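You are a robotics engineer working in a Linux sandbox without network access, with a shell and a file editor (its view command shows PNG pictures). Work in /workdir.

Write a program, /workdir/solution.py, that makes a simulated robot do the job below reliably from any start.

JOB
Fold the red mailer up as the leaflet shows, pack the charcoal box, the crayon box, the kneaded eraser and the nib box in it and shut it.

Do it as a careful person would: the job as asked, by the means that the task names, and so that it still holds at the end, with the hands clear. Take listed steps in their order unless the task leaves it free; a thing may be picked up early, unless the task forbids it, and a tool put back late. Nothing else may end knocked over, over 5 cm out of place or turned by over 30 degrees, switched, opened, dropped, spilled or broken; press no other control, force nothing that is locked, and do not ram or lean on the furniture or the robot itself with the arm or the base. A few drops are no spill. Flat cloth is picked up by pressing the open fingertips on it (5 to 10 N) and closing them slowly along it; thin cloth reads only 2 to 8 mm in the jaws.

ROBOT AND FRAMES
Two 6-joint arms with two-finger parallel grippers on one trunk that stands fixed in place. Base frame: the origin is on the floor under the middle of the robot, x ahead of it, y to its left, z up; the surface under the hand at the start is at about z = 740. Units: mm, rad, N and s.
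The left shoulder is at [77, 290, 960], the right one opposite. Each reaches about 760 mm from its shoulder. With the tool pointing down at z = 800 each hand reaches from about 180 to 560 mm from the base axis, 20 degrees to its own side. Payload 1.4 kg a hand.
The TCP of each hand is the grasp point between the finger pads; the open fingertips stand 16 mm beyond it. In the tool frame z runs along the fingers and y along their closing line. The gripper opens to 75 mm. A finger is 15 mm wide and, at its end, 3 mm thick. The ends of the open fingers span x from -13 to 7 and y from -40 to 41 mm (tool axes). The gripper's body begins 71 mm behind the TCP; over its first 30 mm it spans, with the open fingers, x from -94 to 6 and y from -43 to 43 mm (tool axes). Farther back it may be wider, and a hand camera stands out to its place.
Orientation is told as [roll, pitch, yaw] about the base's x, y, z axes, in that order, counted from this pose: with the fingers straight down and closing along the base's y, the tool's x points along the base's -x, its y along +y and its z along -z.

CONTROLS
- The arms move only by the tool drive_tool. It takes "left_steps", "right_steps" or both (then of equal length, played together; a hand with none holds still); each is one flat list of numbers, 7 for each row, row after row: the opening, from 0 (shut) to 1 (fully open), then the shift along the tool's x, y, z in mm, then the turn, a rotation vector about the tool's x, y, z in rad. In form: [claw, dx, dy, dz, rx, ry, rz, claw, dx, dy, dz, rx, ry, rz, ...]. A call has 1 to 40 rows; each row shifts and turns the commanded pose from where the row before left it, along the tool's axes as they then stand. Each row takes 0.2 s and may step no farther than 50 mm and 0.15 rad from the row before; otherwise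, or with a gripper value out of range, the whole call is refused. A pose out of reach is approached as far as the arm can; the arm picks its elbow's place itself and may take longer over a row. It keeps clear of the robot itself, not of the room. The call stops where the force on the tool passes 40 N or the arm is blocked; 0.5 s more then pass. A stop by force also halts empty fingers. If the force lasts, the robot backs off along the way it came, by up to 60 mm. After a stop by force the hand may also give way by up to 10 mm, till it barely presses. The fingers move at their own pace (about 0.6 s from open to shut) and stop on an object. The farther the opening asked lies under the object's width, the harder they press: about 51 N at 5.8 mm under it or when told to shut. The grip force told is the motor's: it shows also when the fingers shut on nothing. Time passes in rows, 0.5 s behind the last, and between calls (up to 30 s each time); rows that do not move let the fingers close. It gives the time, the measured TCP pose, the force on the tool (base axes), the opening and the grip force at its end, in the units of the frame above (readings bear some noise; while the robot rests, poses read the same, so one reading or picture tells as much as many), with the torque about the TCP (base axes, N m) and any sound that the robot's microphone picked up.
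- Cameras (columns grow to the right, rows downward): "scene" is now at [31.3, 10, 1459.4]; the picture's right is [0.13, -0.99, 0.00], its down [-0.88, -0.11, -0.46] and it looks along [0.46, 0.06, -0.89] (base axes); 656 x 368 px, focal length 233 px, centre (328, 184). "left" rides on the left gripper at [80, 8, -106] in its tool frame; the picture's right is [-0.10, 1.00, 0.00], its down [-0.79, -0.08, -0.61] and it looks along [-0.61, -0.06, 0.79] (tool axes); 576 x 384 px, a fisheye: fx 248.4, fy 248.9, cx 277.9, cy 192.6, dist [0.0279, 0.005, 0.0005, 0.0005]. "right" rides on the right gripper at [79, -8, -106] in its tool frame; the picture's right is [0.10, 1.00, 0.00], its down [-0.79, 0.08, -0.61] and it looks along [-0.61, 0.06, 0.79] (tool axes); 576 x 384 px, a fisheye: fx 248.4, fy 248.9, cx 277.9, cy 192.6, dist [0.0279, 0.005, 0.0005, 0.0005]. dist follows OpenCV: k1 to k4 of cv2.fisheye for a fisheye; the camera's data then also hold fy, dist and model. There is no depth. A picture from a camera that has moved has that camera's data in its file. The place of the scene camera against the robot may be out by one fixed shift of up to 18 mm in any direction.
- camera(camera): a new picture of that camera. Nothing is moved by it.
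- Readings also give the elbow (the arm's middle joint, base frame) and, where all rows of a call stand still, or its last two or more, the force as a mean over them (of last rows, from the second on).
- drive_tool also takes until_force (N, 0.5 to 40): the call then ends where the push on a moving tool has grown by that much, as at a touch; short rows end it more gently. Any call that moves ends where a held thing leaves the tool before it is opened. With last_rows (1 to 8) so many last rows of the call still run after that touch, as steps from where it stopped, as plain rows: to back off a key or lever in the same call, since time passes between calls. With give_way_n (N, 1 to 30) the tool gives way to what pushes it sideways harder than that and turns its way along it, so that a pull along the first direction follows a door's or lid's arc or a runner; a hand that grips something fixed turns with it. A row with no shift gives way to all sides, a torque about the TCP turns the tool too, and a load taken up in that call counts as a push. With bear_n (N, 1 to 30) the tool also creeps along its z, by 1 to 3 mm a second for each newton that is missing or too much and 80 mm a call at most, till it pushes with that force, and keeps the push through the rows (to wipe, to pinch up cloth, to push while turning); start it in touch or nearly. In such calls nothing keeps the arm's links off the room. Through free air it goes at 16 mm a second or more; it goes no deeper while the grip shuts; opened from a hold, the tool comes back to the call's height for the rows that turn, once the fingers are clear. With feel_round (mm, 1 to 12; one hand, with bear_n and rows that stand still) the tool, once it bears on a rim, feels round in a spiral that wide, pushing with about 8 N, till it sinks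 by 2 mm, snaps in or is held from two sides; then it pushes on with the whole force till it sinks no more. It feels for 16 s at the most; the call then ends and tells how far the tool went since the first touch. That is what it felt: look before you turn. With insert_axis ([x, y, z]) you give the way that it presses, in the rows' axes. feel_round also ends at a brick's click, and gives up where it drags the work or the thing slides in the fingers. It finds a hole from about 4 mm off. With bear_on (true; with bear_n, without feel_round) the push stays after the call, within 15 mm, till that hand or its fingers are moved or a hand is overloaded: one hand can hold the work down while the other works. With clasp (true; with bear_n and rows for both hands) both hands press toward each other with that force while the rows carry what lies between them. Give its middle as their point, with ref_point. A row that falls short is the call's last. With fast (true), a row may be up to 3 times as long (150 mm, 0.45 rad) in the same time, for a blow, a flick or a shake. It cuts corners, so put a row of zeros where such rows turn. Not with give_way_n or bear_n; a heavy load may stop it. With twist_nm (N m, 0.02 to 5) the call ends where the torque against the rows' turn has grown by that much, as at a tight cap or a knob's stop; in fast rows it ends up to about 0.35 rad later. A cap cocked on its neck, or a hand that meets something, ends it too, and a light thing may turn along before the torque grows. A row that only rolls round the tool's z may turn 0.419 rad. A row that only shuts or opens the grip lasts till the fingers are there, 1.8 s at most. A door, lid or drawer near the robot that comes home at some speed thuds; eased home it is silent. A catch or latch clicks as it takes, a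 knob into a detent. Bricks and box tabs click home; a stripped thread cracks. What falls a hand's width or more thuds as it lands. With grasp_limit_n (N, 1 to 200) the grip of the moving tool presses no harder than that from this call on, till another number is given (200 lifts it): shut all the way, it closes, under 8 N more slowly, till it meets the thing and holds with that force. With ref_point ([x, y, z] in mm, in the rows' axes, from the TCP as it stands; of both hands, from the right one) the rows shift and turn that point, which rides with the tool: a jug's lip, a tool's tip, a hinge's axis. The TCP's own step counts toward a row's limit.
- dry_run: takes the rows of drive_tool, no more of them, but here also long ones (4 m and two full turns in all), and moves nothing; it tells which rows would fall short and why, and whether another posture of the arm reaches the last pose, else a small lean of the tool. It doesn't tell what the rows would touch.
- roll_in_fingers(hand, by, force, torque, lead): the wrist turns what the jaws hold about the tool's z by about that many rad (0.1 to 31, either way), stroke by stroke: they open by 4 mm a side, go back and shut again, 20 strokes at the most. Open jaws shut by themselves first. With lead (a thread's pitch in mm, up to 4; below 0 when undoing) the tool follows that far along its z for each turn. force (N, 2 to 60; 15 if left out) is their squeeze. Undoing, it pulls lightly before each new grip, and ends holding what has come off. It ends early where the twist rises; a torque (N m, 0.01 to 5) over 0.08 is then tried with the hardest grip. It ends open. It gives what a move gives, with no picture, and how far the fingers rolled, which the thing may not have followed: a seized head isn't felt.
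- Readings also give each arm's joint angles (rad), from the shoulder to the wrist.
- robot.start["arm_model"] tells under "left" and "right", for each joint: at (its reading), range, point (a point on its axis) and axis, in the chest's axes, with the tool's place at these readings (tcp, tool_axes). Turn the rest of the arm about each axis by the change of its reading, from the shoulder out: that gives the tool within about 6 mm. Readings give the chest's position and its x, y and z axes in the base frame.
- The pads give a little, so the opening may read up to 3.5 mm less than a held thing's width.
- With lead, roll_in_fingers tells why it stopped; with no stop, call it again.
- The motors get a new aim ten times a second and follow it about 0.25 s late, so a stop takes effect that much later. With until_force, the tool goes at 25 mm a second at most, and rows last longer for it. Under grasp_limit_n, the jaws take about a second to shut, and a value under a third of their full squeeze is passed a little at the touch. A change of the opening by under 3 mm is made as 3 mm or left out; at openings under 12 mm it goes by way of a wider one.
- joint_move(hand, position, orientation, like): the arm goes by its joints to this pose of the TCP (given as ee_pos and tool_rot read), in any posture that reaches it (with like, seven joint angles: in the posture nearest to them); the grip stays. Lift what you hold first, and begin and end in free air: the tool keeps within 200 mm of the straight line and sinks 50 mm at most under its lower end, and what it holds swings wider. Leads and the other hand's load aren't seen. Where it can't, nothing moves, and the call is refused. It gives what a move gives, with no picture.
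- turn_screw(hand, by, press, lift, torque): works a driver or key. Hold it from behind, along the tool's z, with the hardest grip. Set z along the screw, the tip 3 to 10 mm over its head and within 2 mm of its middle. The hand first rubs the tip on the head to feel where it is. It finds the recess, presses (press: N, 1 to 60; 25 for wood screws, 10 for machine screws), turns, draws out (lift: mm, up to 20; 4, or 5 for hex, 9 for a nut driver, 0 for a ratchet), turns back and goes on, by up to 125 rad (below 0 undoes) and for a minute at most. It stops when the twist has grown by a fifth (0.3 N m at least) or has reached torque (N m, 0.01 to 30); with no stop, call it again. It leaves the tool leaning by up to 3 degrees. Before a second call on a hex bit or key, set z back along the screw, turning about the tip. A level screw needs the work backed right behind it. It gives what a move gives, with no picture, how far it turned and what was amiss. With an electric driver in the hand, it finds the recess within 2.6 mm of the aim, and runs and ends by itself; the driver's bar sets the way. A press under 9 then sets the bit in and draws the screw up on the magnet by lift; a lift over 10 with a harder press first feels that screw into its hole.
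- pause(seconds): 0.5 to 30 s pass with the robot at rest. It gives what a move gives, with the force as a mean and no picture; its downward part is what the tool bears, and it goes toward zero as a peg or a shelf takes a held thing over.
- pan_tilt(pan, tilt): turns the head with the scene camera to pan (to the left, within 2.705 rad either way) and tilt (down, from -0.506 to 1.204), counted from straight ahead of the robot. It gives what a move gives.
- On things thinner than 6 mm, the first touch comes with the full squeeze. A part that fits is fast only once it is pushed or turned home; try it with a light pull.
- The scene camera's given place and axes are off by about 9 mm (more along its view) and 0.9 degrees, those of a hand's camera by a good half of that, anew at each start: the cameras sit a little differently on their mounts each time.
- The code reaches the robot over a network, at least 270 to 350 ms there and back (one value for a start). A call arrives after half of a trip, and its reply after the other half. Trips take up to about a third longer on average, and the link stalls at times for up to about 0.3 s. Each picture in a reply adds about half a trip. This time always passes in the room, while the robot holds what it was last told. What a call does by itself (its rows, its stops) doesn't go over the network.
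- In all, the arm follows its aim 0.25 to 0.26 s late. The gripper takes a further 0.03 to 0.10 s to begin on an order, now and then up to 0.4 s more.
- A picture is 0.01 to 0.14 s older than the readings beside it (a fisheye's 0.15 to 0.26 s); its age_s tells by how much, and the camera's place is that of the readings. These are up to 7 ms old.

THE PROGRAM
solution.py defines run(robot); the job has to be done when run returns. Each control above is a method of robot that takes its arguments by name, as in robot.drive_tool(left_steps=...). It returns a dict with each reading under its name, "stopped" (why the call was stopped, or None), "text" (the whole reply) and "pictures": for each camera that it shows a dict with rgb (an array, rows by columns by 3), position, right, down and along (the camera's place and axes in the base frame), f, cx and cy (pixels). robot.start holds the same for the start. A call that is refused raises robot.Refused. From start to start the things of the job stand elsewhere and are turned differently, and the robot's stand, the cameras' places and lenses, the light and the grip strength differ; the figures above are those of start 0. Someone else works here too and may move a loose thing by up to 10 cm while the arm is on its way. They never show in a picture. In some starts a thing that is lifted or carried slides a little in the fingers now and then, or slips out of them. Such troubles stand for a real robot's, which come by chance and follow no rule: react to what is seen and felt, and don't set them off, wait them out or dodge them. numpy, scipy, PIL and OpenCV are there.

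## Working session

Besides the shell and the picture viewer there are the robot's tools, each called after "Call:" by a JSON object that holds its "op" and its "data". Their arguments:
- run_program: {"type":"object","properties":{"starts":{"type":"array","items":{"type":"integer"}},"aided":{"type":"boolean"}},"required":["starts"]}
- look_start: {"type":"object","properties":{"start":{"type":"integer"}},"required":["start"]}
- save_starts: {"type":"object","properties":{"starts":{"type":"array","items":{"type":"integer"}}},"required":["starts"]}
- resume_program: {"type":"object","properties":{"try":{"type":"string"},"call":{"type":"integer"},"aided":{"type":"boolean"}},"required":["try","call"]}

Start 0 reads:
time_s: 0.0
left_ee_pos: [310.5, 121.4, 988.6]
left_tool_rot: [-0.002, 0.001, -0.002]
left_force: [-0.1, -0.1, -0.3]
left_moment: [-0.03, 0.02, 0.01]
left_grip_width: 75.0
left_grasp_force: 0.0
left_joint angles: [0.545, 0.279, 0.0, 1.471, 1.391, 1.569, 0.543]
left_elbow: [139.0, 252.0, 1214.1]
right_ee_pos: [291.2, -162.1, 975.2]
right_tool_rot: [0.007, 0.0, 0.002]
right_force: [-0.9, 1.3, 0.8]
right_moment: [0.03, -0.02, 0.0]
right_grip_width: 75.0
right_grasp_force: 0.0
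right_joint angles: [0.463, 0.133, 0.0, 1.702, 1.304, 1.564, 0.461]
right_elbow: [109.0, -275.1, 1222.0]
chest position: [-0.1, -0.1, 959.9]
chest axes: [[1.0, -0.0002, 0.0], [0.0002, 1.0, 0.0], [0.0, 0.0, 1.0]]
head pan, tilt: [0.129, 1.091]
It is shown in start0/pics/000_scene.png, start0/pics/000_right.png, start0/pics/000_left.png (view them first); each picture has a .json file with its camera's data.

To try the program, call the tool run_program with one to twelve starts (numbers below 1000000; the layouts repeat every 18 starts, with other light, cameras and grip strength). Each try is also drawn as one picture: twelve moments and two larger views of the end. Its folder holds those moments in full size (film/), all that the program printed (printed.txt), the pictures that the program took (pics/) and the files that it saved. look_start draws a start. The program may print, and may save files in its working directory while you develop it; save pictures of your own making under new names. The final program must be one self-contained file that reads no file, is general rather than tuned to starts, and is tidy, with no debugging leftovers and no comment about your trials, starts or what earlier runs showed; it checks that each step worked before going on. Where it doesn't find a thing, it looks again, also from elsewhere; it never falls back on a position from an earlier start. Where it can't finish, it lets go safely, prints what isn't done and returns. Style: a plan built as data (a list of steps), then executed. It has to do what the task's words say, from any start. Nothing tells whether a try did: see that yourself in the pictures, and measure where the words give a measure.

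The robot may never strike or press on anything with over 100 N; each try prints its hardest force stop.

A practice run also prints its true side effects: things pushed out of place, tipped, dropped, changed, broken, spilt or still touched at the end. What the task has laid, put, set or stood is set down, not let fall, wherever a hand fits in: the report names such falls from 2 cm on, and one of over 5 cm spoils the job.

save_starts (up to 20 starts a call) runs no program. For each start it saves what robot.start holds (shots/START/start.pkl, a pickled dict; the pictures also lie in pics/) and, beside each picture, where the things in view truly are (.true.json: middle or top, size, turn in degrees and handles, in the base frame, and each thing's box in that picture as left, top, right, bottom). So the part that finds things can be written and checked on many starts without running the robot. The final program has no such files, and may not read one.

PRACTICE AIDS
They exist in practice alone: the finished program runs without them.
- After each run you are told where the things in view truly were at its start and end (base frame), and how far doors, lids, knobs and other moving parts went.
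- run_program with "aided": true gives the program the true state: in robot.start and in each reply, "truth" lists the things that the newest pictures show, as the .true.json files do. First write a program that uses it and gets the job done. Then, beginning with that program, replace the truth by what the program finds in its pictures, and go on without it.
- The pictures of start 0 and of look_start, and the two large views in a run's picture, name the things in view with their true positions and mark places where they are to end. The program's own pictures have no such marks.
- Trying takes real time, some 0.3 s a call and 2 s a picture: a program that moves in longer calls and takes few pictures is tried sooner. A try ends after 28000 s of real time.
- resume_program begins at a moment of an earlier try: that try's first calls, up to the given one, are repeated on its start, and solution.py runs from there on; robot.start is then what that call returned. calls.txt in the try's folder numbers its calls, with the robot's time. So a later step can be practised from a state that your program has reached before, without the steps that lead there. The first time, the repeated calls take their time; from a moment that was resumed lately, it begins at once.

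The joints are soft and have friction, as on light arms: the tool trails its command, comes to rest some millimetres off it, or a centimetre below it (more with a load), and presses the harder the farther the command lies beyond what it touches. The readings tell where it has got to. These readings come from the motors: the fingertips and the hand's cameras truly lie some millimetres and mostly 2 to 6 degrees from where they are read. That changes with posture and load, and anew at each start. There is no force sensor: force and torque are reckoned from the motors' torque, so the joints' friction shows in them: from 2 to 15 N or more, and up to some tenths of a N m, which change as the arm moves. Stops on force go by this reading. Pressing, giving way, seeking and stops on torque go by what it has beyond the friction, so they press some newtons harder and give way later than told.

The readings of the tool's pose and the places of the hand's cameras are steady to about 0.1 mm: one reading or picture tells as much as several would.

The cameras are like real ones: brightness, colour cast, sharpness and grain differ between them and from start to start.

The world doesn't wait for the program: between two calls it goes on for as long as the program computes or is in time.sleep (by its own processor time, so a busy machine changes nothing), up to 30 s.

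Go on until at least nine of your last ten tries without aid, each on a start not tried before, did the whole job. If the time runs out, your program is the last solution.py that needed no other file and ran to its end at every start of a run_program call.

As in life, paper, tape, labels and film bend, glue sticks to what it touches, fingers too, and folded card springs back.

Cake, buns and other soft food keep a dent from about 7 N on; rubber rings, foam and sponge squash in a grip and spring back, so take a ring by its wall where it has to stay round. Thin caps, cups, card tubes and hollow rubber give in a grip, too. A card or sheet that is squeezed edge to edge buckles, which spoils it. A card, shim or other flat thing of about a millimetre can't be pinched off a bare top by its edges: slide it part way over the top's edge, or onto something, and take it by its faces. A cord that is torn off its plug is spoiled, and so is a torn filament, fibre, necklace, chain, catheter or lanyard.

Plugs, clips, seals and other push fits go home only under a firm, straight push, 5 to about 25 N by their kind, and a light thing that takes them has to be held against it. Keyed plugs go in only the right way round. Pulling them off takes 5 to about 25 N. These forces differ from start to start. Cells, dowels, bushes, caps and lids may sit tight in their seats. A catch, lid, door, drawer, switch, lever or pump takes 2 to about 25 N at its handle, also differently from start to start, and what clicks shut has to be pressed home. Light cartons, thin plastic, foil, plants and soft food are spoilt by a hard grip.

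```bash
cd /workdir; ls -laR . | head -50; cat start0/pics/*.json; nproc; free -g; python3 -c "import cv2, scipy, numpy; print(cv2.__version__, scipy.__version__, numpy.__version__)"; python3 --version
```

```text
.:
total 16
drwxr-xr-x  4 agent agent 4096 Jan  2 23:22 .
drwxr-xr-x 22 root  root  4096 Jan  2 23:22 ..
drwxr-xr-x  2 agent agent 4096 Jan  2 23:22 pics
drwxr-xr-x  3 agent agent 4096 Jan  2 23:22 start0

./pics:
total 8
drwxr-xr-x 2 agent agent 4096 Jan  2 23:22 .
drwxr-xr-x 4 agent agent 4096 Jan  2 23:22 ..

./start0:
total 12
drwxr-xr-x 3 agent agent 4096 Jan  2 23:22 .
drwxr-xr-x 4 agent agent 4096 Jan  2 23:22 ..
drwxr-xr-x 2 agent agent 4096 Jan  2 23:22 pics

./start0/pics:
total 1036
drwxr-xr-x 2 agent agent   4096 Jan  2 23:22 .
drwxr-xr-x 3 agent agent   4096 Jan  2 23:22 ..
-rw-r--r-- 1 agent agent    272 Jan  1  1970 000_left.json
-rw-r--r-- 1 agent agent 312665 Jan  1  1970 000_left.png
-rw-r--r-- 1 agent agent    270 Jan  1  1970 000_right.json
-rw-r--r-- 1 agent agent 320988 Jan  1  1970 000_right.png
-rw-r--r-- 1 agent agent    194 Jan  1  1970 000_scene.json
-rw-r--r-- 1 agent agent 400774 Jan  1  1970 000_scene.png
{"position": [231.8, 130.2, 1095.3], "right": [0.1008, 0.9949, -0.0013], "down": [0.7881, -0.0791, 0.6104], "along": [0.6073, -0.0626, -0.7921], "f": 248.4, "cx": 277.9, "cy": 192.6, "fy": 248.9, "dist": [0.0279, 0.005, 0.0005, 0.0005], "model": "fisheye", "age_s": 0.197}{"position": [212.6, -169.8, 1082.7], "right": [-0.0976, 0.9952, 0.007], "down": [0.7878, 0.0729, 0.6117], "along": [0.6081, 0.0652, -0.7911], "f": 248.4, "cx": 277.9, "cy": 192.6, "fy": 248.9, "dist": [0.0279, 0.005, 0.0005, 0.0005], "model": "fisheye", "age_s": 0.219}{"position": [31.3, 10.0, 1459.4], "right": [0.1289, -0.9917, 0.0], "down": [-0.8797, -0.1143,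 -0.4616], "along": [0.4577, 0.0595, -0.8871], "f": 233.1, "cx": 328.0, "cy": 184.0, "age_s": 0.037}2
               total        used        free      shared  buff/cache   available
Mem:               3           0           3           0           0           3
Swap:              0           0           0
4.12.0 1.16.1 2.3.5
Python 3.13.15
```

View /workdir/start0/pics/000_scene.png

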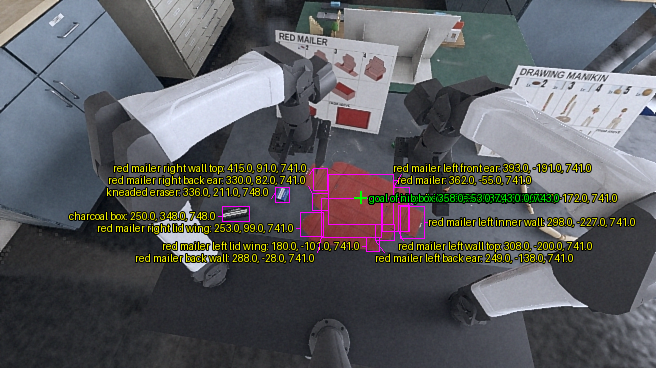

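View /workdir/start0/pics/000_right.png

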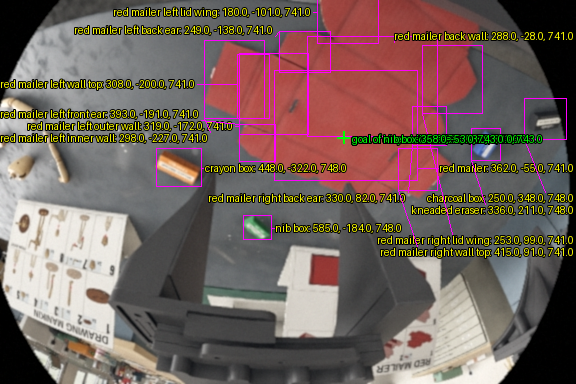

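View /workdir/start0/pics/000_left.png

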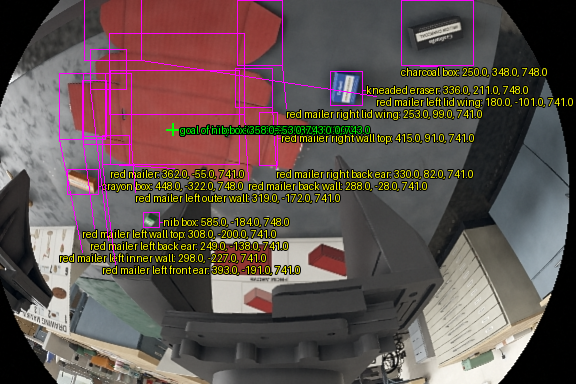

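Call:
{"op": "save_starts", "data": {"starts": [0,1,2,3,4,5,6,7,8,9,10,11,12,13,14,15,16,17]}}

```text
shots/0: start.pkl, pics/000_scene.true.json, pics/000_right.true.json, pics/000_left.true.json
shots/1: start.pkl, pics/000_scene.true.json, pics/000_right.true.json, pics/000_left.true.json
shots/2: start.pkl, pics/000_scene.true.json, pics/000_right.true.json, pics/000_left.true.json
shots/3: start.pkl, pics/000_scene.true.json, pics/000_right.true.json, pics/000_left.true.json
shots/4: start.pkl, pics/000_scene.true.json, pics/000_right.true.json, pics/000_left.true.json
shots/5: start.pkl, pics/000_scene.true.json, pics/000_right.true.json, pics/000_left.true.json
shots/6: start.pkl, pics/000_scene.true.json, pics/000_right.true.json, pics/000_left.true.json
shots/7: start.pkl, pics/000_scene.true.json, pics/000_right.true.json, pics/000_left.true.json
shots/8: start.pkl, pics/000_scene.true.json, pics/000_right.true.json, pics/000_left.true.json
shots/9: start.pkl, pics/000_scene.true.json, pics/000_right.true.json, pics/000_left.true.json
shots/10: start.pkl, pics/000_scene.true.json, pics/000_right.true.json, pics/000_left.true.json
shots/11: start.pkl, pics/000_scene.true.json, pics/000_right.true.json, pics/000_left.true.json
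shots/12: start.pkl, pics/000_scene.true.json, pics/000_right.true.json, pics/000_left.true.json
shots/13: start.pkl, pics/000_scene.true.json, pics/000_right.true.json, pics/000_left.true.json
shots/14: start.pkl, pics/000_scene.true.json, pics/000_right.true.json, pics/000_left.true.json
shots/15: start.pkl, pics/000_scene.true.json, pics/000_right.true.json, pics/000_left.true.json
shots/16: start.pkl, pics/000_scene.true.json, pics/000_right.true.json, pics/000_left.true.json
shots/17: start.pkl, pics/000_scene.true.json, pics/000_right.true.json, pics/000_left.true.json
```

```bash
cd /workdir; ls shots/0 shots/0/pics; python3 -c "
import json,pickle
for c in ['scene','right','left']:
    d=json.load(open(f'shots/0/pics/000_{c}.true.json'))
    print(c, type(d))
    if isinstance(d,dict):
        for k,v in d.items():
            if isinstance(v,list):
                for x in v: print(k,x)
            else: print(k,v)
    else:
        for x in d: print(x)
s=pickle.load(open('shots/0/start.pkl','rb'))
for k,v in s.items():
    if k=='pictures':
        for c,p in v.items(): print(c,{a:b for a,b in p.items() if a!='rgb'})
    else: print(k,v)
"
```

```text
shots/0:
pics
start.pkl

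shots/0/pics:
000_left.json
000_left.png
000_left.true.json
000_right.json
000_right.png
000_right.true.json
000_scene.json
000_scene.png
000_scene.true.json
scene <class 'dict'>
time_s 0.0
things {'name': 'red mailer', 'centre': [362.0, -55.0, 741.0], 'size': [196.0, 103.0, 3.0], 'yaw': 70.0, 'tilt': 0, 'foot_top_z': [740.0, 743.0], 'box': [328, 174, 393, 224]}
things {'name': 'charcoal box', 'centre': [250.0, 348.0, 748.0], 'size': [82.0, 32.0, 16.0], 'yaw': -70.0, 'tilt': 0, 'foot_top_z': [740.0, 756.0], 'box': [222, 206, 249, 221]}
things {'name': 'red mailer inside', 'top': [358.0, -53.0, 743.0], 'size': [152.0, 76.0], 'yaw': 70.0}
things {'name': 'crayon box', 'centre': [448.0, -322.0, 748.0], 'size': [70.0, 30.0, 16.0], 'yaw': 61.0, 'tilt': 0, 'foot_top_z': [740.0, 756.0]}
things {'name': 'kneaded eraser', 'centre': [336.0, 211.0, 748.0], 'size': [42.0, 32.0, 16.0], 'yaw': 171.0, 'tilt': 0, 'foot_top_z': [740.0, 756.0], 'box': [275, 187, 289, 202]}
things {'name': 'nib box', 'centre': [585.0, -184.0, 748.0], 'size': [52.0, 26.0, 16.0], 'yaw': 41.0, 'tilt': 0, 'foot_top_z': [740.0, 756.0]}
things {'name': 'red mailer left outer wall', 'centre': [319.0, -172.0, 741.0], 'moves': 'turns', 'axis': [-0.94, 0.35, 0.0], 'pivot': [328.0, -147.0, 741.0], 'now': -0.0, 'shut_open': [90.0, 0.0], 'box': [382, 198, 408, 231]}
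things {'name': 'red mailer left wall top', 'centre': [308.0, -200.0, 741.0], 'moves': 'turns', 'axis': [-0.94, 0.35, 0.0], 'pivot': [309.0, -197.0, 741.0], 'now': 0.0, 'shut_open': [90.0, 0.0], 'box': [398, 205, 409, 231]}
things {'name': 'red mailer left back ear', 'centre': [249.0, -138.0, 741.0], 'handles': [[247.0, -156.0, 741.0]], 'moves': 'turns', 'axis': [-0.94, 0.35, 0.0], 'pivot': [255.0, -116.0, 741.0], 'now': 0.0, 'shut_open': [90.0, 0.0], 'box': [375, 224, 394, 240]}
things {'name': 'red mailer left inner wall', 'centre': [298.0, -227.0, 741.0], 'handles': [[292.0, -244.0, 741.0]], 'moves': 'turns', 'axis': [-0.94, 0.35, 0.0], 'pivot': [307.0, -203.0, 741.0], 'now': 0.0, 'shut_open': [90.0, 0.0], 'box': [400, 206, 424, 238]}
things {'name': 'red mailer right back ear', 'centre': [330.0, 82.0, 741.0], 'handles': [[340.0, 97.0, 741.0]], 'moves': 'turns', 'axis': [0.94, -0.35, 0.0], 'pivot': [321.0, 62.0, 741.0], 'now': 0.0, 'shut_open': [90.0, 0.0], 'box': [312, 193, 328, 210]}
things {'name': 'red mailer right lid wing', 'centre': [253.0, 99.0, 741.0], 'handles': [[249.0, 118.0, 741.0]], 'moves': 'turns', 'axis': [0.94, -0.35, 0.0], 'pivot': [249.0, 80.0, 741.0], 'now': 0.0, 'shut_open': [90.0, 0.0], 'box': [300, 212, 323, 236]}
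things {'name': 'red mailer left front ear', 'centre': [393.0, -191.0, 741.0], 'handles': [[384.0, -206.0, 741.0]], 'moves': 'turns', 'axis': [-0.94, 0.35, 0.0], 'pivot': [403.0, -171.0, 741.0], 'now': -0.0, 'shut_open': [90.0, 0.0], 'box': [393, 187, 409, 202]}
things {'name': 'red mailer left lid wing', 'centre': [180.0, -101.0, 741.0], 'handles': [[164.0, -113.0, 741.0]], 'moves': 'turns', 'axis': [-0.94, 0.35, 0.0], 'pivot': [188.0, -83.0, 741.0], 'now': 0.0, 'shut_open': [90.0, 0.0], 'box': [366, 237, 379, 251]}
things {'name': 'red mailer back wall', 'centre': [288.0, -28.0, 741.0], 'moves': 'turns', 'axis': [0.35, 0.94, 0.0], 'pivot': [313.0, -37.0, 741.0], 'now': -0.0, 'shut_open': [90.0, 0.0], 'box': [321, 198, 381, 237]}
things {'name': 'red mailer right wall top', 'centre': [415.0, 91.0, 741.0], 'moves': 'turns', 'axis': [0.94, -0.35, 0.0], 'pivot': [414.0, 87.0, 741.0], 'now': -0.0, 'shut_open': [90.0, 0.0], 'box': [313, 168, 327, 190]}
right <class 'dict'>
time_s 0.0
things {'name': 'red mailer', 'centre': [362.0, -55.0, 741.0], 'size': [196.0, 103.0, 3.0], 'yaw': 70.0, 'tilt': 0, 'foot_top_z': [740.0, 743.0], 'box': [274, 70, 417, 180]}
things {'name': 'charcoal box', 'centre': [250.0, 348.0, 748.0], 'size': [82.0, 32.0, 16.0], 'yaw': -70.0, 'tilt': 0, 'foot_top_z': [740.0, 756.0], 'box': [524, 98, 566, 139]}
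things {'name': 'red mailer inside', 'top': [358.0, -53.0, 743.0], 'size': [152.0, 76.0], 'yaw': 70.0}
things {'name': 'crayon box', 'centre': [448.0, -322.0, 748.0], 'size': [70.0, 30.0, 16.0], 'yaw': 61.0, 'tilt': 0, 'foot_top_z': [740.0, 756.0], 'box': [156, 148, 201, 186]}
things {'name': 'kneaded eraser', 'centre': [336.0, 211.0, 748.0], 'size': [42.0, 32.0, 16.0], 'yaw': 171.0, 'tilt': 0, 'foot_top_z': [740.0, 756.0], 'box': [471, 128, 500, 160]}
things {'name': 'nib box', 'centre': [585.0, -184.0, 748.0], 'size': [52.0, 26.0, 16.0], 'yaw': 41.0, 'tilt': 0, 'foot_top_z': [740.0, 756.0], 'box': [243, 215, 271, 239]}
things {'name': 'red mailer left outer wall', 'centre': [319.0, -172.0, 741.0], 'moves': 'turns', 'axis': [-0.94, 0.35, 0.0], 'pivot': [328.0, -147.0, 741.0], 'now': -0.0, 'shut_open': [90.0, 0.0], 'box': [239, 53, 308, 134]}
things {'name': 'red mailer left wall top', 'centre': [308.0, -200.0, 741.0], 'moves': 'turns', 'axis': [-0.94, 0.35, 0.0], 'pivot': [309.0, -197.0, 741.0], 'now': 0.0, 'shut_open': [90.0, 0.0], 'box': [237, 54, 269, 118]}
things {'name': 'red mailer left back ear', 'centre': [249.0, -138.0, 741.0], 'handles': [[247.0, -156.0, 741.0]], 'moves': 'turns', 'axis': [-0.94, 0.35, 0.0], 'pivot': [255.0, -116.0, 741.0], 'now': 0.0, 'shut_open': [90.0, 0.0], 'box': [279, 31, 330, 72]}
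things {'name': 'red mailer left inner wall', 'centre': [298.0, -227.0, 741.0], 'handles': [[292.0, -244.0, 741.0]], 'moves': 'turns', 'axis': [-0.94, 0.35, 0.0], 'pivot': [307.0, -203.0, 741.0], 'now': 0.0, 'shut_open': [90.0, 0.0], 'box': [204, 40, 264, 118]}
things {'name': 'red mailer right back ear', 'centre': [330.0, 82.0, 741.0], 'handles': [[340.0, 97.0, 741.0]], 'moves': 'turns', 'axis': [0.94, -0.35, 0.0], 'pivot': [321.0, 62.0, 741.0], 'now': 0.0, 'shut_open': [90.0, 0.0], 'box': [412, 106, 446, 145]}
things {'name': 'red mailer right lid wing', 'centre': [253.0, 99.0, 741.0], 'handles': [[249.0, 118.0, 741.0]], 'moves': 'turns', 'axis': [0.94, -0.35, 0.0], 'pivot': [249.0, 80.0, 741.0], 'now': 0.0, 'shut_open': [90.0, 0.0], 'box': [422, 45, 482, 113]}
things {'name': 'red mailer left front ear', 'centre': [393.0, -191.0, 741.0], 'handles': [[384.0, -206.0, 741.0]], 'moves': 'turns', 'axis': [-0.94, 0.35, 0.0], 'pivot': [403.0, -171.0, 741.0], 'now': -0.0, 'shut_open': [90.0, 0.0], 'box': [239, 124, 275, 161]}
things {'name': 'red mailer left lid wing', 'centre': [180.0, -101.0, 741.0], 'handles': [[164.0, -113.0, 741.0]], 'moves': 'turns', 'axis': [-0.94, 0.35, 0.0], 'pivot': [188.0, -83.0, 741.0], 'now': 0.0, 'shut_open': [90.0, 0.0], 'box': [317, -23, 378, 43]}
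things {'name': 'red mailer back wall', 'centre': [288.0, -28.0, 741.0], 'moves': 'turns', 'axis': [0.35, 0.94, 0.0], 'pivot': [313.0, -37.0, 741.0], 'now': -0.0, 'shut_open': [90.0, 0.0], 'box': [307, 36, 437, 136]}
things {'name': 'red mailer right wall top', 'centre': [415.0, 91.0, 741.0], 'moves': 'turns', 'axis': [0.94, -0.35, 0.0], 'pivot': [414.0, 87.0, 741.0], 'now': -0.0, 'shut_open': [90.0, 0.0], 'box': [398, 148, 437, 190]}
left <class 'dict'>
time_s 0.0
things {'name': 'red mailer', 'centre': [362.0, -55.0, 741.0], 'size': [196.0, 103.0, 3.0], 'yaw': 70.0, 'tilt': 0, 'foot_top_z': [740.0, 743.0], 'box': [110, 70, 239, 164]}
things {'name': 'charcoal box', 'centre': [250.0, 348.0, 748.0], 'size': [82.0, 32.0, 16.0], 'yaw': -70.0, 'tilt': 0, 'foot_top_z': [740.0, 756.0], 'box': [401, 0, 473, 65]}
things {'name': 'red mailer inside', 'top': [358.0, -53.0, 743.0], 'size': [152.0, 76.0], 'yaw': 70.0}
things {'name': 'crayon box', 'centre': [448.0, -322.0, 748.0], 'size': [70.0, 30.0, 16.0], 'yaw': 61.0, 'tilt': 0, 'foot_top_z': [740.0, 756.0], 'box': [67, 169, 98, 194]}
things {'name': 'kneaded eraser', 'centre': [336.0, 211.0, 748.0], 'size': [42.0, 32.0, 16.0], 'yaw': 171.0, 'tilt': 0, 'foot_top_z': [740.0, 756.0], 'box': [330, 71, 362, 105]}
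things {'name': 'nib box', 'centre': [585.0, -184.0, 748.0], 'size': [52.0, 26.0, 16.0], 'yaw': 41.0, 'tilt': 0, 'foot_top_z': [740.0, 756.0], 'box': [143, 212, 159, 227]}
things {'name': 'red mailer left outer wall', 'centre': [319.0, -172.0, 741.0], 'moves': 'turns', 'axis': [-0.94, 0.35, 0.0], 'pivot': [328.0, -147.0, 741.0], 'now': -0.0, 'shut_open': [90.0, 0.0], 'box': [83, 73, 131, 144]}
things {'name': 'red mailer left wall top', 'centre': [308.0, -200.0, 741.0], 'moves': 'turns', 'axis': [-0.94, 0.35, 0.0], 'pivot': [309.0, -197.0, 741.0], 'now': 0.0, 'shut_open': [90.0, 0.0], 'box': [82, 80, 106, 136]}
things {'name': 'red mailer left back ear', 'centre': [249.0, -138.0, 741.0], 'handles': [[247.0, -156.0, 741.0]], 'moves': 'turns', 'axis': [-0.94, 0.35, 0.0], 'pivot': [255.0, -116.0, 741.0], 'now': 0.0, 'shut_open': [90.0, 0.0], 'box': [90, 49, 126, 89]}
things {'name': 'red mailer left inner wall', 'centre': [298.0, -227.0, 741.0], 'handles': [[292.0, -244.0, 741.0]], 'moves': 'turns', 'axis': [-0.94, 0.35, 0.0], 'pivot': [307.0, -203.0, 741.0], 'now': 0.0, 'shut_open': [90.0, 0.0], 'box': [59, 73, 105, 139]}
things {'name': 'red mailer right back ear', 'centre': [330.0, 82.0, 741.0], 'handles': [[340.0, 97.0, 741.0]], 'moves': 'turns', 'axis': [0.94, -0.35, 0.0], 'pivot': [321.0, 62.0, 741.0], 'now': 0.0, 'shut_open': [90.0, 0.0], 'box': [235, 68, 272, 107]}
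things {'name': 'red mailer right lid wing', 'centre': [253.0, 99.0, 741.0], 'handles': [[249.0, 118.0, 741.0]], 'moves': 'turns', 'axis': [0.94, -0.35, 0.0], 'pivot': [249.0, 80.0, 741.0], 'now': 0.0, 'shut_open': [90.0, 0.0], 'box': [237, 0, 282, 65]}
things {'name': 'red mailer left front ear', 'centre': [393.0, -191.0, 741.0], 'handles': [[384.0, -206.0, 741.0]], 'moves': 'turns', 'axis': [-0.94, 0.35, 0.0], 'pivot': [403.0, -171.0, 741.0], 'now': -0.0, 'shut_open': [90.0, 0.0], 'box': [102, 135, 129, 164]}
things {'name': 'red mailer left lid wing', 'centre': [180.0, -101.0, 741.0], 'handles': [[164.0, -113.0, 741.0]], 'moves': 'turns', 'axis': [-0.94, 0.35, 0.0], 'pivot': [188.0, -83.0, 741.0], 'now': 0.0, 'shut_open': [90.0, 0.0], 'box': [84, -11, 141, 60]}
things {'name': 'red mailer back wall', 'centre': [288.0, -28.0, 741.0], 'moves': 'turns', 'axis': [0.35, 0.94, 0.0], 'pivot': [313.0, -37.0, 741.0], 'now': -0.0, 'shut_open': [90.0, 0.0], 'box': [109, 33, 244, 114]}
things {'name': 'red mailer right wall top', 'centre': [415.0, 91.0, 741.0], 'moves': 'turns', 'axis': [0.94, -0.35, 0.0], 'pivot': [414.0, 87.0, 741.0], 'now': -0.0, 'shut_open': [90.0, 0.0], 'box': [259, 112, 277, 165]}
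stopped None
text time_s: 0.0
left_ee_pos: [310.5, 121.4, 988.6]
left_tool_rot: [-0.002, 0.001, -0.002]
left_force: [-0.1, -0.1, -0.3]
left_moment: [-0.03, 0.02, 0.01]
left_grip_width: 75.0
left_grasp_force: 0.0
left_joint angles: [0.545, 0.279, 0.0, 1.471, 1.391, 1.569, 0.543]
left_elbow: [139.0, 252.0, 1214.1]
right_ee_pos: [291.2, -162.1, 975.2]
right_tool_rot: [0.007, 0.0, 0.002]
right_force: [-0.9, 1.3, 0.8]
right_moment: [0.03, -0.02, 0.0]
right_grip_width: 75.0
right_grasp_force: 0.0
right_joint angles: [0.463, 0.133, 0.0, 1.702, 1.304, 1.564, 0.461]
right_elbow: [109.0, -275.1, 1222.0]
chest position: [-0.1, -0.1, 959.9]
chest axes: [[1.0, -0.0002, 0.0], [0.0002, 1.0, 0.0], [0.0, 0.0, 1.0]]
head pan, tilt: [0.129, 1.091]
time_s 0.0
left_ee_pos [310.5, 121.4, 988.6]
left_tool_rot [-0.002, 0.001, -0.002]
left_force [-0.1, -0.1, -0.3]
left_moment [-0.03, 0.02, 0.01]
left_grip_width 75.0
left_grasp_force 0.0
left_joint angles [0.545, 0.279, 0.0, 1.471, 1.391, 1.569, 0.543]
left_elbow [139.0, 252.0, 1214.1]
right_ee_pos [291.2, -162.1, 975.2]
right_tool_rot [0.007, 0.0, 0.002]
right_force [-0.9, 1.3, 0.8]
right_moment [0.03, -0.02, 0.0]
right_grip_width 75.0
right_grasp_force 0.0
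right_joint angles [0.463, 0.133, 0.0, 1.702, 1.304, 1.564, 0.461]
right_elbow [109.0, -275.1, 1222.0]
chest position [-0.1, -0.1, 959.9]
chest axes [[1.0, -0.0002, 0.0], [0.0002, 1.0, 0.0], [0.0, 0.0, 1.0]]
head pan, tilt [0.129, 1.091]
scene {'position': array([  31.3,   10. , 1459.4]), 'right': array([ 0.1289, -0.9917,  0.    ]), 'down': array([-0.8797, -0.1143, -0.4616]), 'along': array([ 0.4577,  0.0595, -0.8871]), 'f': 233.1, 'cx': 328.0, 'cy': 184.0, 'age_s': 0.037}
right {'position': array([ 212.6, -169.8, 1082.7]), 'right': array([-0.0976,  0.9952,  0.007 ]), 'down': array([0.7878, 0.0729, 0.6117]), 'along': array([ 0.6081,  0.0652, -0.7911]), 'f': 248.4, 'cx': 277.9, 'cy': 192.6, 'fy': 248.9, 'dist': array([0.0279, 0.005 , 0.0005, 0.0005]), 'model': 'fisheye', 'age_s': 0.219}
left {'position': array([ 231.8,  130.2, 1095.3]), 'right': array([ 0.1008,  0.9949, -0.0013]), 'down': array([ 0.7881, -0.0791,  0.6104]), 'along': array([ 0.6073, -0.0626, -0.7921]), 'f': 248.4, 'cx': 277.9, 'cy': 192.6, 'fy': 248.9, 'dist': array([0.0279, 0.005 , 0.0005, 0.0005]), 'model': 'fisheye', 'age_s': 0.197}
arm_model {'left': {'at': [0.54419, 0.27925, 0.0, 1.47201, 1.3905, 1.56905, 0.5421], 'range': [[-2.58309, 3.01942], [-1.53589, 2.05949], [0.0, 0.0], [0.03491, 3.05433], [-1.53589, 1.53589], [0.03491, 3.10669], [-2.05949, 2.05949]], 'point': [[60.0, 300.0, -40.9], [77.1, 289.6, 0.0], [77.1, 289.6, 0.0], [139.4, 251.9, 253.8], [354.8, 121.6, 268.8], [388.6, 101.1, 194.8], [354.7, 121.6, 159.5]], 'axis': [[0.0, 0.0, -1.0], [0.5178, 0.8555, 0.0], [0.0, 0.0, 0.0], [0.5178, 0.8555, 0.0], [0.5178, 0.8555, 0.0], [0.8555, -0.5178, -0.0003], [0.0011, 0.0013, 1.0]], 'slides': [False, False, False, False, False, False, False], 'tcp': [310.6, 121.5, 28.5], 'tool_axes': [[-1.0, 0.0022, 0.0011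], [0.0022, 1.0, -0.0013], [-0.0011, -0.0013, -1.0]]}, 'right': {'at': [0.46164, 0.13299, 0.0, 1.70239, 1.30324, 1.56434, 0.46042], 'range': [[-2.58309, 3.01942], [-1.53589, 2.05949], [0.0, 0.0], [0.03491, 3.05433], [-1.53589, 1.53589], [0.03491, 3.10669], [-2.05949, 2.05949]], 'point': [[60.0, -300.0, -40.9], [77.9, -291.1, 0.0], [77.9, -291.1, 0.0], [109.2, -275.5, 261.7], [335.0, -163.2, 255.5], [370.6, -145.5, 181.6], [335.2, -162.8, 146.2]], 'axis': [[0.0, 0.0, 1.0], [-0.4454, 0.8953, 0.0], [0.0, 0.0, 0.0], [-0.4454, 0.8953, 0.0], [-0.4454, 0.8953, 0.0], [-0.8953, -0.4454, -0.0029], [-0.0002, 0.007, -1.0]], 'slides': [False, False, False, False, False, False, False], 'tcp': [291.2, -162.0, 15.2], 'tool_axes': [[-1.0, -0.0013, 0.0002], [-0.0013, 1.0, 0.007], [-0.0002, 0.007, -1.0]]}}
```

```bash
cd /workdir; python3 -c "
import json,pickle
import numpy as np
for s in range(18):
    T={}
    for c in ['scene','right','left']:
        d=json.load(open(f'shots/{s}/pics/000_{c}.true.json'))
        for x in d['things']: T[x['name']]=x
    st=pickle.load(open(f'shots/{s}/start.pkl','rb'))
    print('--',s, st['left_ee_pos'], st['right_ee_pos'], st['head pan, tilt'], st['chest position'])
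    for k,x in T.items():
        if 'moves' not in x: print('   ',k,x.get('centre',x.get('top')),x['size'],x['yaw'], x.get('foot_top_z'))
    print('   ', [k.replace('red mailer ','') for k in T if 'moves' in T[k]])
"
python3 -c "
import cv2,numpy as np
ims=[cv2.imread(f'/workdir/shots/{s}/pics/000_scene.png') for s in range(18)]
for j in range(2):
  cv2.imwrite(f'/workdir/pics/m{j}.png',np.vstack([np.hstack(ims[j*9+i*3:j*9+i*3+3]) for i in range(3)]))
"
```

```text
-- 0 [310.5, 121.4, 988.6] [291.2, -162.1, 975.2] [0.129, 1.091] [-0.1, -0.1, 959.9]
    red mailer [362.0, -55.0, 741.0] [196.0, 103.0, 3.0] 70.0 [740.0, 743.0]
    charcoal box [250.0, 348.0, 748.0] [82.0, 32.0, 16.0] -70.0 [740.0, 756.0]
    red mailer inside [358.0, -53.0, 743.0] [152.0, 76.0] 70.0 None
    crayon box [448.0, -322.0, 748.0] [70.0, 30.0, 16.0] 61.0 [740.0, 756.0]
    kneaded eraser [336.0, 211.0, 748.0] [42.0, 32.0, 16.0] 171.0 [740.0, 756.0]
    nib box [585.0, -184.0, 748.0] [52.0, 26.0, 16.0] 41.0 [740.0, 756.0]
    ['left outer wall', 'left wall top', 'left back ear', 'left inner wall', 'right back ear', 'right lid wing', 'left front ear', 'left lid wing', 'back wall', 'right wall top']
-- 1 [293.6, 160.8, 985.0] [302.2, -136.0, 987.8] [0.037, 1.049] [0.0, 0.1, 960.0]
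    red mailer [377.0, 3.0, 741.0] [196.0, 103.0, 3.0] -87.0 [740.0, 743.0]
    charcoal box [542.0, 316.0, 748.0] [82.0, 32.0, 16.0] -117.0 [740.0, 756.0]
    red mailer inside [381.0, 3.0, 743.0] [152.0, 76.0] -87.0 None
    crayon box [357.0, -305.0, 748.0] [70.0, 30.0, 16.0] -44.0 [740.0, 756.0]
    kneaded eraser [378.0, 283.0, 748.0] [42.0, 32.0, 16.0] 107.0 [740.0, 756.0]
    nib box [585.0, -254.0, 748.0] [52.0, 26.0, 16.0] 97.0 [740.0, 756.0]
    ['right front ear', 'left front ear', 'left wall top', 'left inner wall', 'left outer wall', 'right outer wall', 'right wall top', 'right inner wall', 'front wall', 'left back ear']
-- 2 [316.2, 235.6, 993.3] [267.0, -58.3, 976.4] [0.22, 1.0] [-0.0, -0.2, 960.0]
    red mailer [465.0, 150.0, 741.0] [196.0, 103.0, 3.0] -43.0 [740.0, 743.0]
    charcoal box [525.0, 444.0, 748.0] [82.0, 32.0, 16.0] 3.0 [740.0, 756.0]
    red mailer inside [468.0, 153.0, 743.0] [152.0, 76.0] -43.0 None
    crayon box [671.0, -55.0, 748.0] [70.0, 30.0, 16.0] 101.0 [740.0, 756.0]
    kneaded eraser [395.0, 415.0, 748.0] [42.0, 32.0, 16.0] -29.0 [740.0, 756.0]
    nib box [432.0, -204.0, 748.0] [52.0, 26.0, 16.0] -159.0 [740.0, 756.0]
    ['left wall top', 'left inner wall', 'left outer wall', 'left front ear', 'left back ear', 'front wall', 'left lid wing', 'back wall', 'right front ear', 'lid']
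-- 3 [262.8, 71.3, 1012.0] [313.4, -238.1, 952.6] [0.08, 1.047] [0.1, -0.2, 959.9]
    red mailer [354.0, -79.0, 741.0] [196.0, 103.0, 3.0] -129.0 [740.0, 743.0]
    charcoal box [334.0, 308.0, 748.0] [82.0, 32.0, 16.0] 150.0 [740.0, 756.0]
    red mailer inside [358.0, -82.0, 743.0] [152.0, 76.0] -129.0 None
    crayon box [348.0, -361.0, 748.0] [70.0, 30.0, 16.0] 146.0 [740.0, 756.0]
    kneaded eraser [543.0, 112.0, 748.0] [42.0, 32.0, 16.0] -139.0 [740.0, 756.0]
    nib box [482.0, -359.0, 748.0] [52.0, 26.0, 16.0] 24.0 [740.0, 756.0]
    ['right back ear', 'right wall top', 'right outer wall', 'right inner wall', 'right lid wing', 'right front ear', 'back wall', 'lid', 'front wall', 'left front ear']
-- 4 [294.7, 417.5, 951.2] [313.0, -242.1, 1022.1] [-0.105, 0.967] [-0.2, -0.1, 960.2]
    red mailer [486.0, -78.0, 741.0] [196.0, 103.0, 3.0] 139.0 [740.0, 743.0]
    charcoal box [588.0, 147.0, 748.0] [82.0, 32.0, 16.0] -32.0 [740.0, 756.0]
    red mailer inside [484.0, -81.0, 743.0] [152.0, 76.0] 139.0 None
    crayon box [408.0, -434.0, 748.0] [70.0, 30.0, 16.0] -154.0 [740.0, 756.0]
    kneaded eraser [657.0, 52.0, 748.0] [42.0, 32.0, 16.0] -87.0 [740.0, 756.0]
    nib box [548.0, -340.0, 748.0] [52.0, 26.0, 16.0] 42.0 [740.0, 756.0]
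    ['tuck flap', 'lid', 'right lid wing', 'left lid wing', 'back wall', 'right back ear', 'left back ear', 'right outer wall', 'right wall top', 'left outer wall']
-- 5 [252.1, 103.0, 1020.0] [304.9, -134.0, 1007.6] [-0.134, 0.937] [0.1, 0.0, 960.0]
    red mailer [476.0, 15.0, 741.0] [196.0, 103.0, 3.0] -107.0 [740.0, 743.0]
    charcoal box [467.0, 413.0, 748.0] [82.0, 32.0, 16.0] -40.0 [740.0, 756.0]
    red mailer inside [480.0, 13.0, 743.0] [152.0, 76.0] -107.0 None
    crayon box [429.0, -323.0, 748.0] [70.0, 30.0, 16.0] 6.0 [740.0, 756.0]
    kneaded eraser [482.0, 292.0, 748.0] [42.0, 32.0, 16.0] -120.0 [740.0, 756.0]
    nib box [541.0, -182.0, 748.0] [52.0, 26.0, 16.0] -127.0 [740.0, 756.0]
    ['right front ear', 'right inner wall', 'right wall top', 'right outer wall', 'front wall', 'left front ear', 'right back ear', 'left outer wall', 'back wall', 'right lid wing']
-- 6 [365.0, 465.4, 951.8] [315.4, -234.5, 973.0] [-0.223, 0.934] [0.1, 0.0, 960.0]
    red mailer [442.0, -68.0, 741.0] [196.0, 103.0, 3.0] 85.0 [740.0, 743.0]
    charcoal box [572.0, 246.0, 748.0] [82.0, 32.0, 16.0] -21.0 [740.0, 756.0]
    red mailer inside [438.0, -68.0, 743.0] [152.0, 76.0] 85.0 None
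    crayon box [498.0, -438.0, 748.0] [70.0, 30.0, 16.0] 165.0 [740.0, 756.0]
    kneaded eraser [582.0, 108.0, 748.0] [42.0, 32.0, 16.0] 13.0 [740.0, 756.0]
    nib box [353.0, -383.0, 748.0] [52.0, 26.0, 16.0] 92.0 [740.0, 756.0]
    ['left back ear', 'left lid wing', 'left inner wall', 'left wall top', 'left outer wall', 'back wall', 'lid', 'left front ear', 'tuck flap', 'front wall']
-- 7 [307.7, 126.1, 990.2] [342.0, -194.6, 952.5] [0.005, 1.091] [0.2, -0.0, 960.1]
    red mailer [399.0, -32.0, 741.0] [196.0, 103.0, 3.0] 93.0 [740.0, 743.0]
    charcoal box [335.0, 263.0, 748.0] [82.0, 32.0, 16.0] 101.0 [740.0, 756.0]
    red mailer inside [395.0, -32.0, 743.0] [152.0, 76.0] 93.0 None
    crayon box [424.0, -293.0, 748.0] [70.0, 30.0, 16.0] 94.0 [740.0, 756.0]
    kneaded eraser [520.0, 243.0, 748.0] [42.0, 32.0, 16.0] -178.0 [740.0, 756.0]
    nib box [326.0, -426.0, 748.0] [52.0, 26.0, 16.0] -31.0 [740.0, 756.0]
    ['left back ear', 'left wall top', 'left inner wall', 'left outer wall', 'left lid wing', 'right back ear', 'left front ear', 'right wall top', 'right inner wall', 'right lid wing']
-- 8 [328.2, 221.2, 952.6] [313.3, -110.4, 952.9] [0.253, 1.096] [0.0, 0.1, 960.0]
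    red mailer [409.0, 67.0, 741.0] [196.0, 103.0, 3.0] 111.0 [740.0, 743.0]
    charcoal box [368.0, 353.0, 748.0] [82.0, 32.0, 16.0] 37.0 [740.0, 756.0]
    red mailer inside [405.0, 65.0, 743.0] [152.0, 76.0] 111.0 None
    crayon box [407.0, -269.0, 748.0] [70.0, 30.0, 16.0] 60.0 [740.0, 756.0]
    kneaded eraser [481.0, 293.0, 748.0] [42.0, 32.0, 16.0] 76.0 [740.0, 756.0]
    nib box [485.0, -312.0, 748.0] [52.0, 26.0, 16.0] -100.0 [740.0, 756.0]
    ['left lid wing', 'right inner wall', 'right wall top', 'right outer wall', 'left back ear', 'right back ear', 'right front ear', 'lid', 'left outer wall', 'left wall top']
-- 9 [345.4, 189.3, 952.2] [354.2, -177.1, 953.0] [0.009, 1.147] [0.1, 0.1, 960.0]
    red mailer [460.0, 33.0, 741.0] [196.0, 103.0, 3.0] -61.0 [740.0, 743.0]
    charcoal box [580.0, 281.0, 748.0] [82.0, 32.0, 16.0] 8.0 [740.0, 756.0]
    red mailer inside [463.0, 35.0, 743.0] [152.0, 76.0] -61.0 None
    crayon box [564.0, -234.0, 748.0] [70.0, 30.0, 16.0] 174.0 [740.0, 756.0]
    kneaded eraser [702.0, 268.0, 748.0] [42.0, 32.0, 16.0] -73.0 [740.0, 756.0]
    nib box [554.0, -408.0, 748.0] [52.0, 26.0, 16.0] -143.0 [740.0, 756.0]
    ['left inner wall', 'left wall top', 'left outer wall', 'left front ear', 'right front ear', 'left back ear', 'front wall', 'right outer wall', 'right wall top', 'left lid wing']
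-- 10 [355.4, 175.8, 952.1] [261.7, -467.2, 1006.3] [0.236, 1.087] [0.0, -0.2, 959.9]
    red mailer [431.0, 23.0, 741.0] [196.0, 103.0, 3.0] -73.0 [740.0, 743.0]
    charcoal box [423.0, 330.0, 748.0] [82.0, 32.0, 16.0] -115.0 [740.0, 756.0]
    red mailer inside [435.0, 24.0, 743.0] [152.0, 76.0] -73.0 None
    crayon box [578.0, -330.0, 748.0] [70.0, 30.0, 16.0] 61.0 [740.0, 756.0]
    kneaded eraser [739.0, 170.0, 748.0] [42.0, 32.0, 16.0] -16.0 [740.0, 756.0]
    nib box [496.0, -296.0, 748.0] [52.0, 26.0, 16.0] 31.0 [740.0, 756.0]
    ['left inner wall', 'left wall top', 'left outer wall', 'left front ear', 'left back ear', 'front wall', 'left lid wing', 'back wall', 'lid', 'right front ear']
-- 11 [283.5, 432.0, 973.8] [237.7, -488.8, 978.5] [0.222, 1.148] [-0.1, -0.1, 960.0]
    red mailer [428.0, -80.0, 741.0] [196.0, 103.0, 3.0] -77.0 [740.0, 743.0]
    charcoal box [513.0, 135.0, 748.0] [82.0, 32.0, 16.0] 9.0 [740.0, 756.0]
    red mailer inside [432.0, -79.0, 743.0] [152.0, 76.0] -77.0 None
    crayon box [339.0, -297.0, 748.0] [70.0, 30.0, 16.0] 67.0 [740.0, 756.0]
    kneaded eraser [397.0, 182.0, 748.0] [42.0, 32.0, 16.0] 20.0 [740.0, 756.0]
    nib box [619.0, -235.0, 748.0] [52.0, 26.0, 16.0] -18.0 [740.0, 756.0]
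    bent leg [359.0, -733.0, 751.0] [22.0, 66.0, 157.0] -95.0 [738.0, 763.0]
    straight arm [489.0, -671.0, 747.0] [39.0, 17.0, 127.0] -84.0 [736.0, 757.0]
    ['right front ear', 'right inner wall', 'right wall top', 'left inner wall', 'right outer wall', 'left wall top']
-- 12 [270.0, 45.7, 952.2] [316.2, -233.6, 951.1] [0.061, 1.066] [-0.1, -0.0, 960.1]
    red mailer [432.0, -74.0, 741.0] [196.0, 103.0, 3.0] -63.0 [740.0, 743.0]
    charcoal box [323.0, 251.0, 748.0] [82.0, 32.0, 16.0] -128.0 [740.0, 756.0]
    red mailer inside [436.0, -72.0, 743.0] [152.0, 76.0] -63.0 None
    crayon box [408.0, -296.0, 748.0] [70.0, 30.0, 16.0] 111.0 [740.0, 756.0]
    kneaded eraser [439.0, 132.0, 748.0] [42.0, 32.0, 16.0] 175.0 [740.0, 756.0]
    nib box [327.0, -313.0, 748.0] [52.0, 26.0, 16.0] 117.0 [740.0, 756.0]
    ['left front ear', 'left inner wall', 'left wall top', 'left outer wall', 'right front ear', 'front wall', 'left back ear', 'right outer wall', 'right wall top', 'right inner wall']
-- 13 [353.9, 170.3, 953.1] [306.9, -131.1, 953.2] [0.168, 1.004] [0.0, 0.0, 960.0]
    red mailer [410.0, -9.0, 741.0] [196.0, 103.0, 3.0] -172.0 [740.0, 743.0]
    charcoal box [511.0, 220.0, 748.0] [82.0, 32.0, 16.0] -67.0 [740.0, 756.0]
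    red mailer inside [411.0, -13.0, 743.0] [152.0, 76.0] -172.0 None
    crayon box [605.0, -222.0, 748.0] [70.0, 30.0, 16.0] 176.0 [740.0, 756.0]
    kneaded eraser [362.0, 239.0, 748.0] [42.0, 32.0, 16.0] -34.0 [740.0, 756.0]
    nib box [453.0, -325.0, 748.0] [52.0, 26.0, 16.0] -81.0 [740.0, 756.0]
    ['right back ear', 'right lid wing', 'right outer wall', 'right wall top', 'front wall', 'right inner wall', 'back wall', 'lid', 'right front ear', 'tuck flap']
-- 14 [326.4, 75.2, 953.1] [312.3, -239.0, 993.9] [-0.077, 1.101] [-0.0, -0.2, 959.9]
    red mailer [431.0, -78.0, 741.0] [196.0, 103.0, 3.0] -97.0 [740.0, 743.0]
    charcoal box [469.0, 217.0, 748.0] [82.0, 32.0, 16.0] 41.0 [740.0, 756.0]
    red mailer inside [435.0, -79.0, 743.0] [152.0, 76.0] -97.0 None
    crayon box [454.0, -370.0, 748.0] [70.0, 30.0, 16.0] -86.0 [740.0, 756.0]
    kneaded eraser [350.0, 185.0, 748.0] [42.0, 32.0, 16.0] -41.0 [740.0, 756.0]
    nib box [304.0, -336.0, 748.0] [52.0, 26.0, 16.0] 71.0 [740.0, 756.0]
    ['left front ear', 'left wall top', 'left outer wall', 'left inner wall', 'front wall', 'right front ear', 'right inner wall', 'right wall top', 'right outer wall', 'left back ear']
-- 15 [262.7, 468.0, 1020.8] [313.8, -106.5, 952.0] [-0.11, 1.033] [0.0, -0.1, 959.9]
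    red mailer [316.0, -28.0, 741.0] [196.0, 103.0, 3.0] -79.0 [740.0, 743.0]
    charcoal box [475.0, 261.0, 748.0] [82.0, 32.0, 16.0] -109.0 [740.0, 756.0]
    red mailer inside [320.0, -28.0, 743.0] [152.0, 76.0] -79.0 None
    crayon box [289.0, -315.0, 748.0] [70.0, 30.0, 16.0] 172.0 [740.0, 756.0]
    kneaded eraser [485.0, 355.0, 748.0] [42.0, 32.0, 16.0] -39.0 [740.0, 756.0]
    nib box [508.0, -176.0, 748.0] [52.0, 26.0, 16.0] -161.0 [740.0, 756.0]
    ['right outer wall', 'right front ear', 'right wall top', 'front wall', 'right back ear', 'right inner wall', 'back wall', 'right lid wing', 'lid', 'left outer wall']
-- 16 [286.1, 430.5, 949.8] [296.4, -150.7, 1023.4] [-0.302, 1.094] [-0.0, 0.1, 960.0]
    red mailer [329.0, -65.0, 741.0] [196.0, 103.0, 3.0] -67.0 [740.0, 743.0]
    charcoal box [449.0, 250.0, 748.0] [82.0, 32.0, 16.0] 47.0 [740.0, 756.0]
    red mailer inside [333.0, -64.0, 743.0] [152.0, 76.0] -67.0 None
    crayon box [503.0, -308.0, 748.0] [70.0, 30.0, 16.0] 82.0 [740.0, 756.0]
    kneaded eraser [566.0, 144.0, 748.0] [42.0, 32.0, 16.0] -131.0 [740.0, 756.0]
    nib box [347.0, -343.0, 748.0] [52.0, 26.0, 16.0] 138.0 [740.0, 756.0]
    ['right front ear', 'front wall', 'right outer wall', 'right wall top', 'right inner wall', 'right back ear', 'back wall', 'left front ear', 'left outer wall', 'right lid wing']
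-- 17 [289.2, 269.5, 951.6] [295.6, -404.9, 950.5] [0.073, 1.012] [-0.1, -0.1, 960.1]
    red mailer [464.0, 122.0, 741.0] [196.0, 103.0, 3.0] -80.0 [740.0, 743.0]
    charcoal box [605.0, 360.0, 748.0] [82.0, 32.0, 16.0] -178.0 [740.0, 756.0]
    red mailer inside [468.0, 123.0, 743.0] [152.0, 76.0] -80.0 None
    crayon box [377.0, -90.0, 748.0] [70.0, 30.0, 16.0] -76.0 [740.0, 756.0]
    kneaded eraser [452.0, 421.0, 748.0] [42.0, 32.0, 16.0] -174.0 [740.0, 756.0]
    nib box [500.0, -186.0, 748.0] [52.0, 26.0, 16.0] 40.0 [740.0, 756.0]
    bent leg [409.0, -583.0, 751.0] [22.0, 66.0, 157.0] -95.0 [738.0, 763.0]
    straight arm [539.0, -521.0, 747.0] [39.0, 17.0, 127.0] -84.0 [736.0, 757.0]
    ['left front ear', 'left inner wall', 'left wall top', 'left outer wall', 'front wall', 'left back ear', 'back wall', 'right front ear']
```

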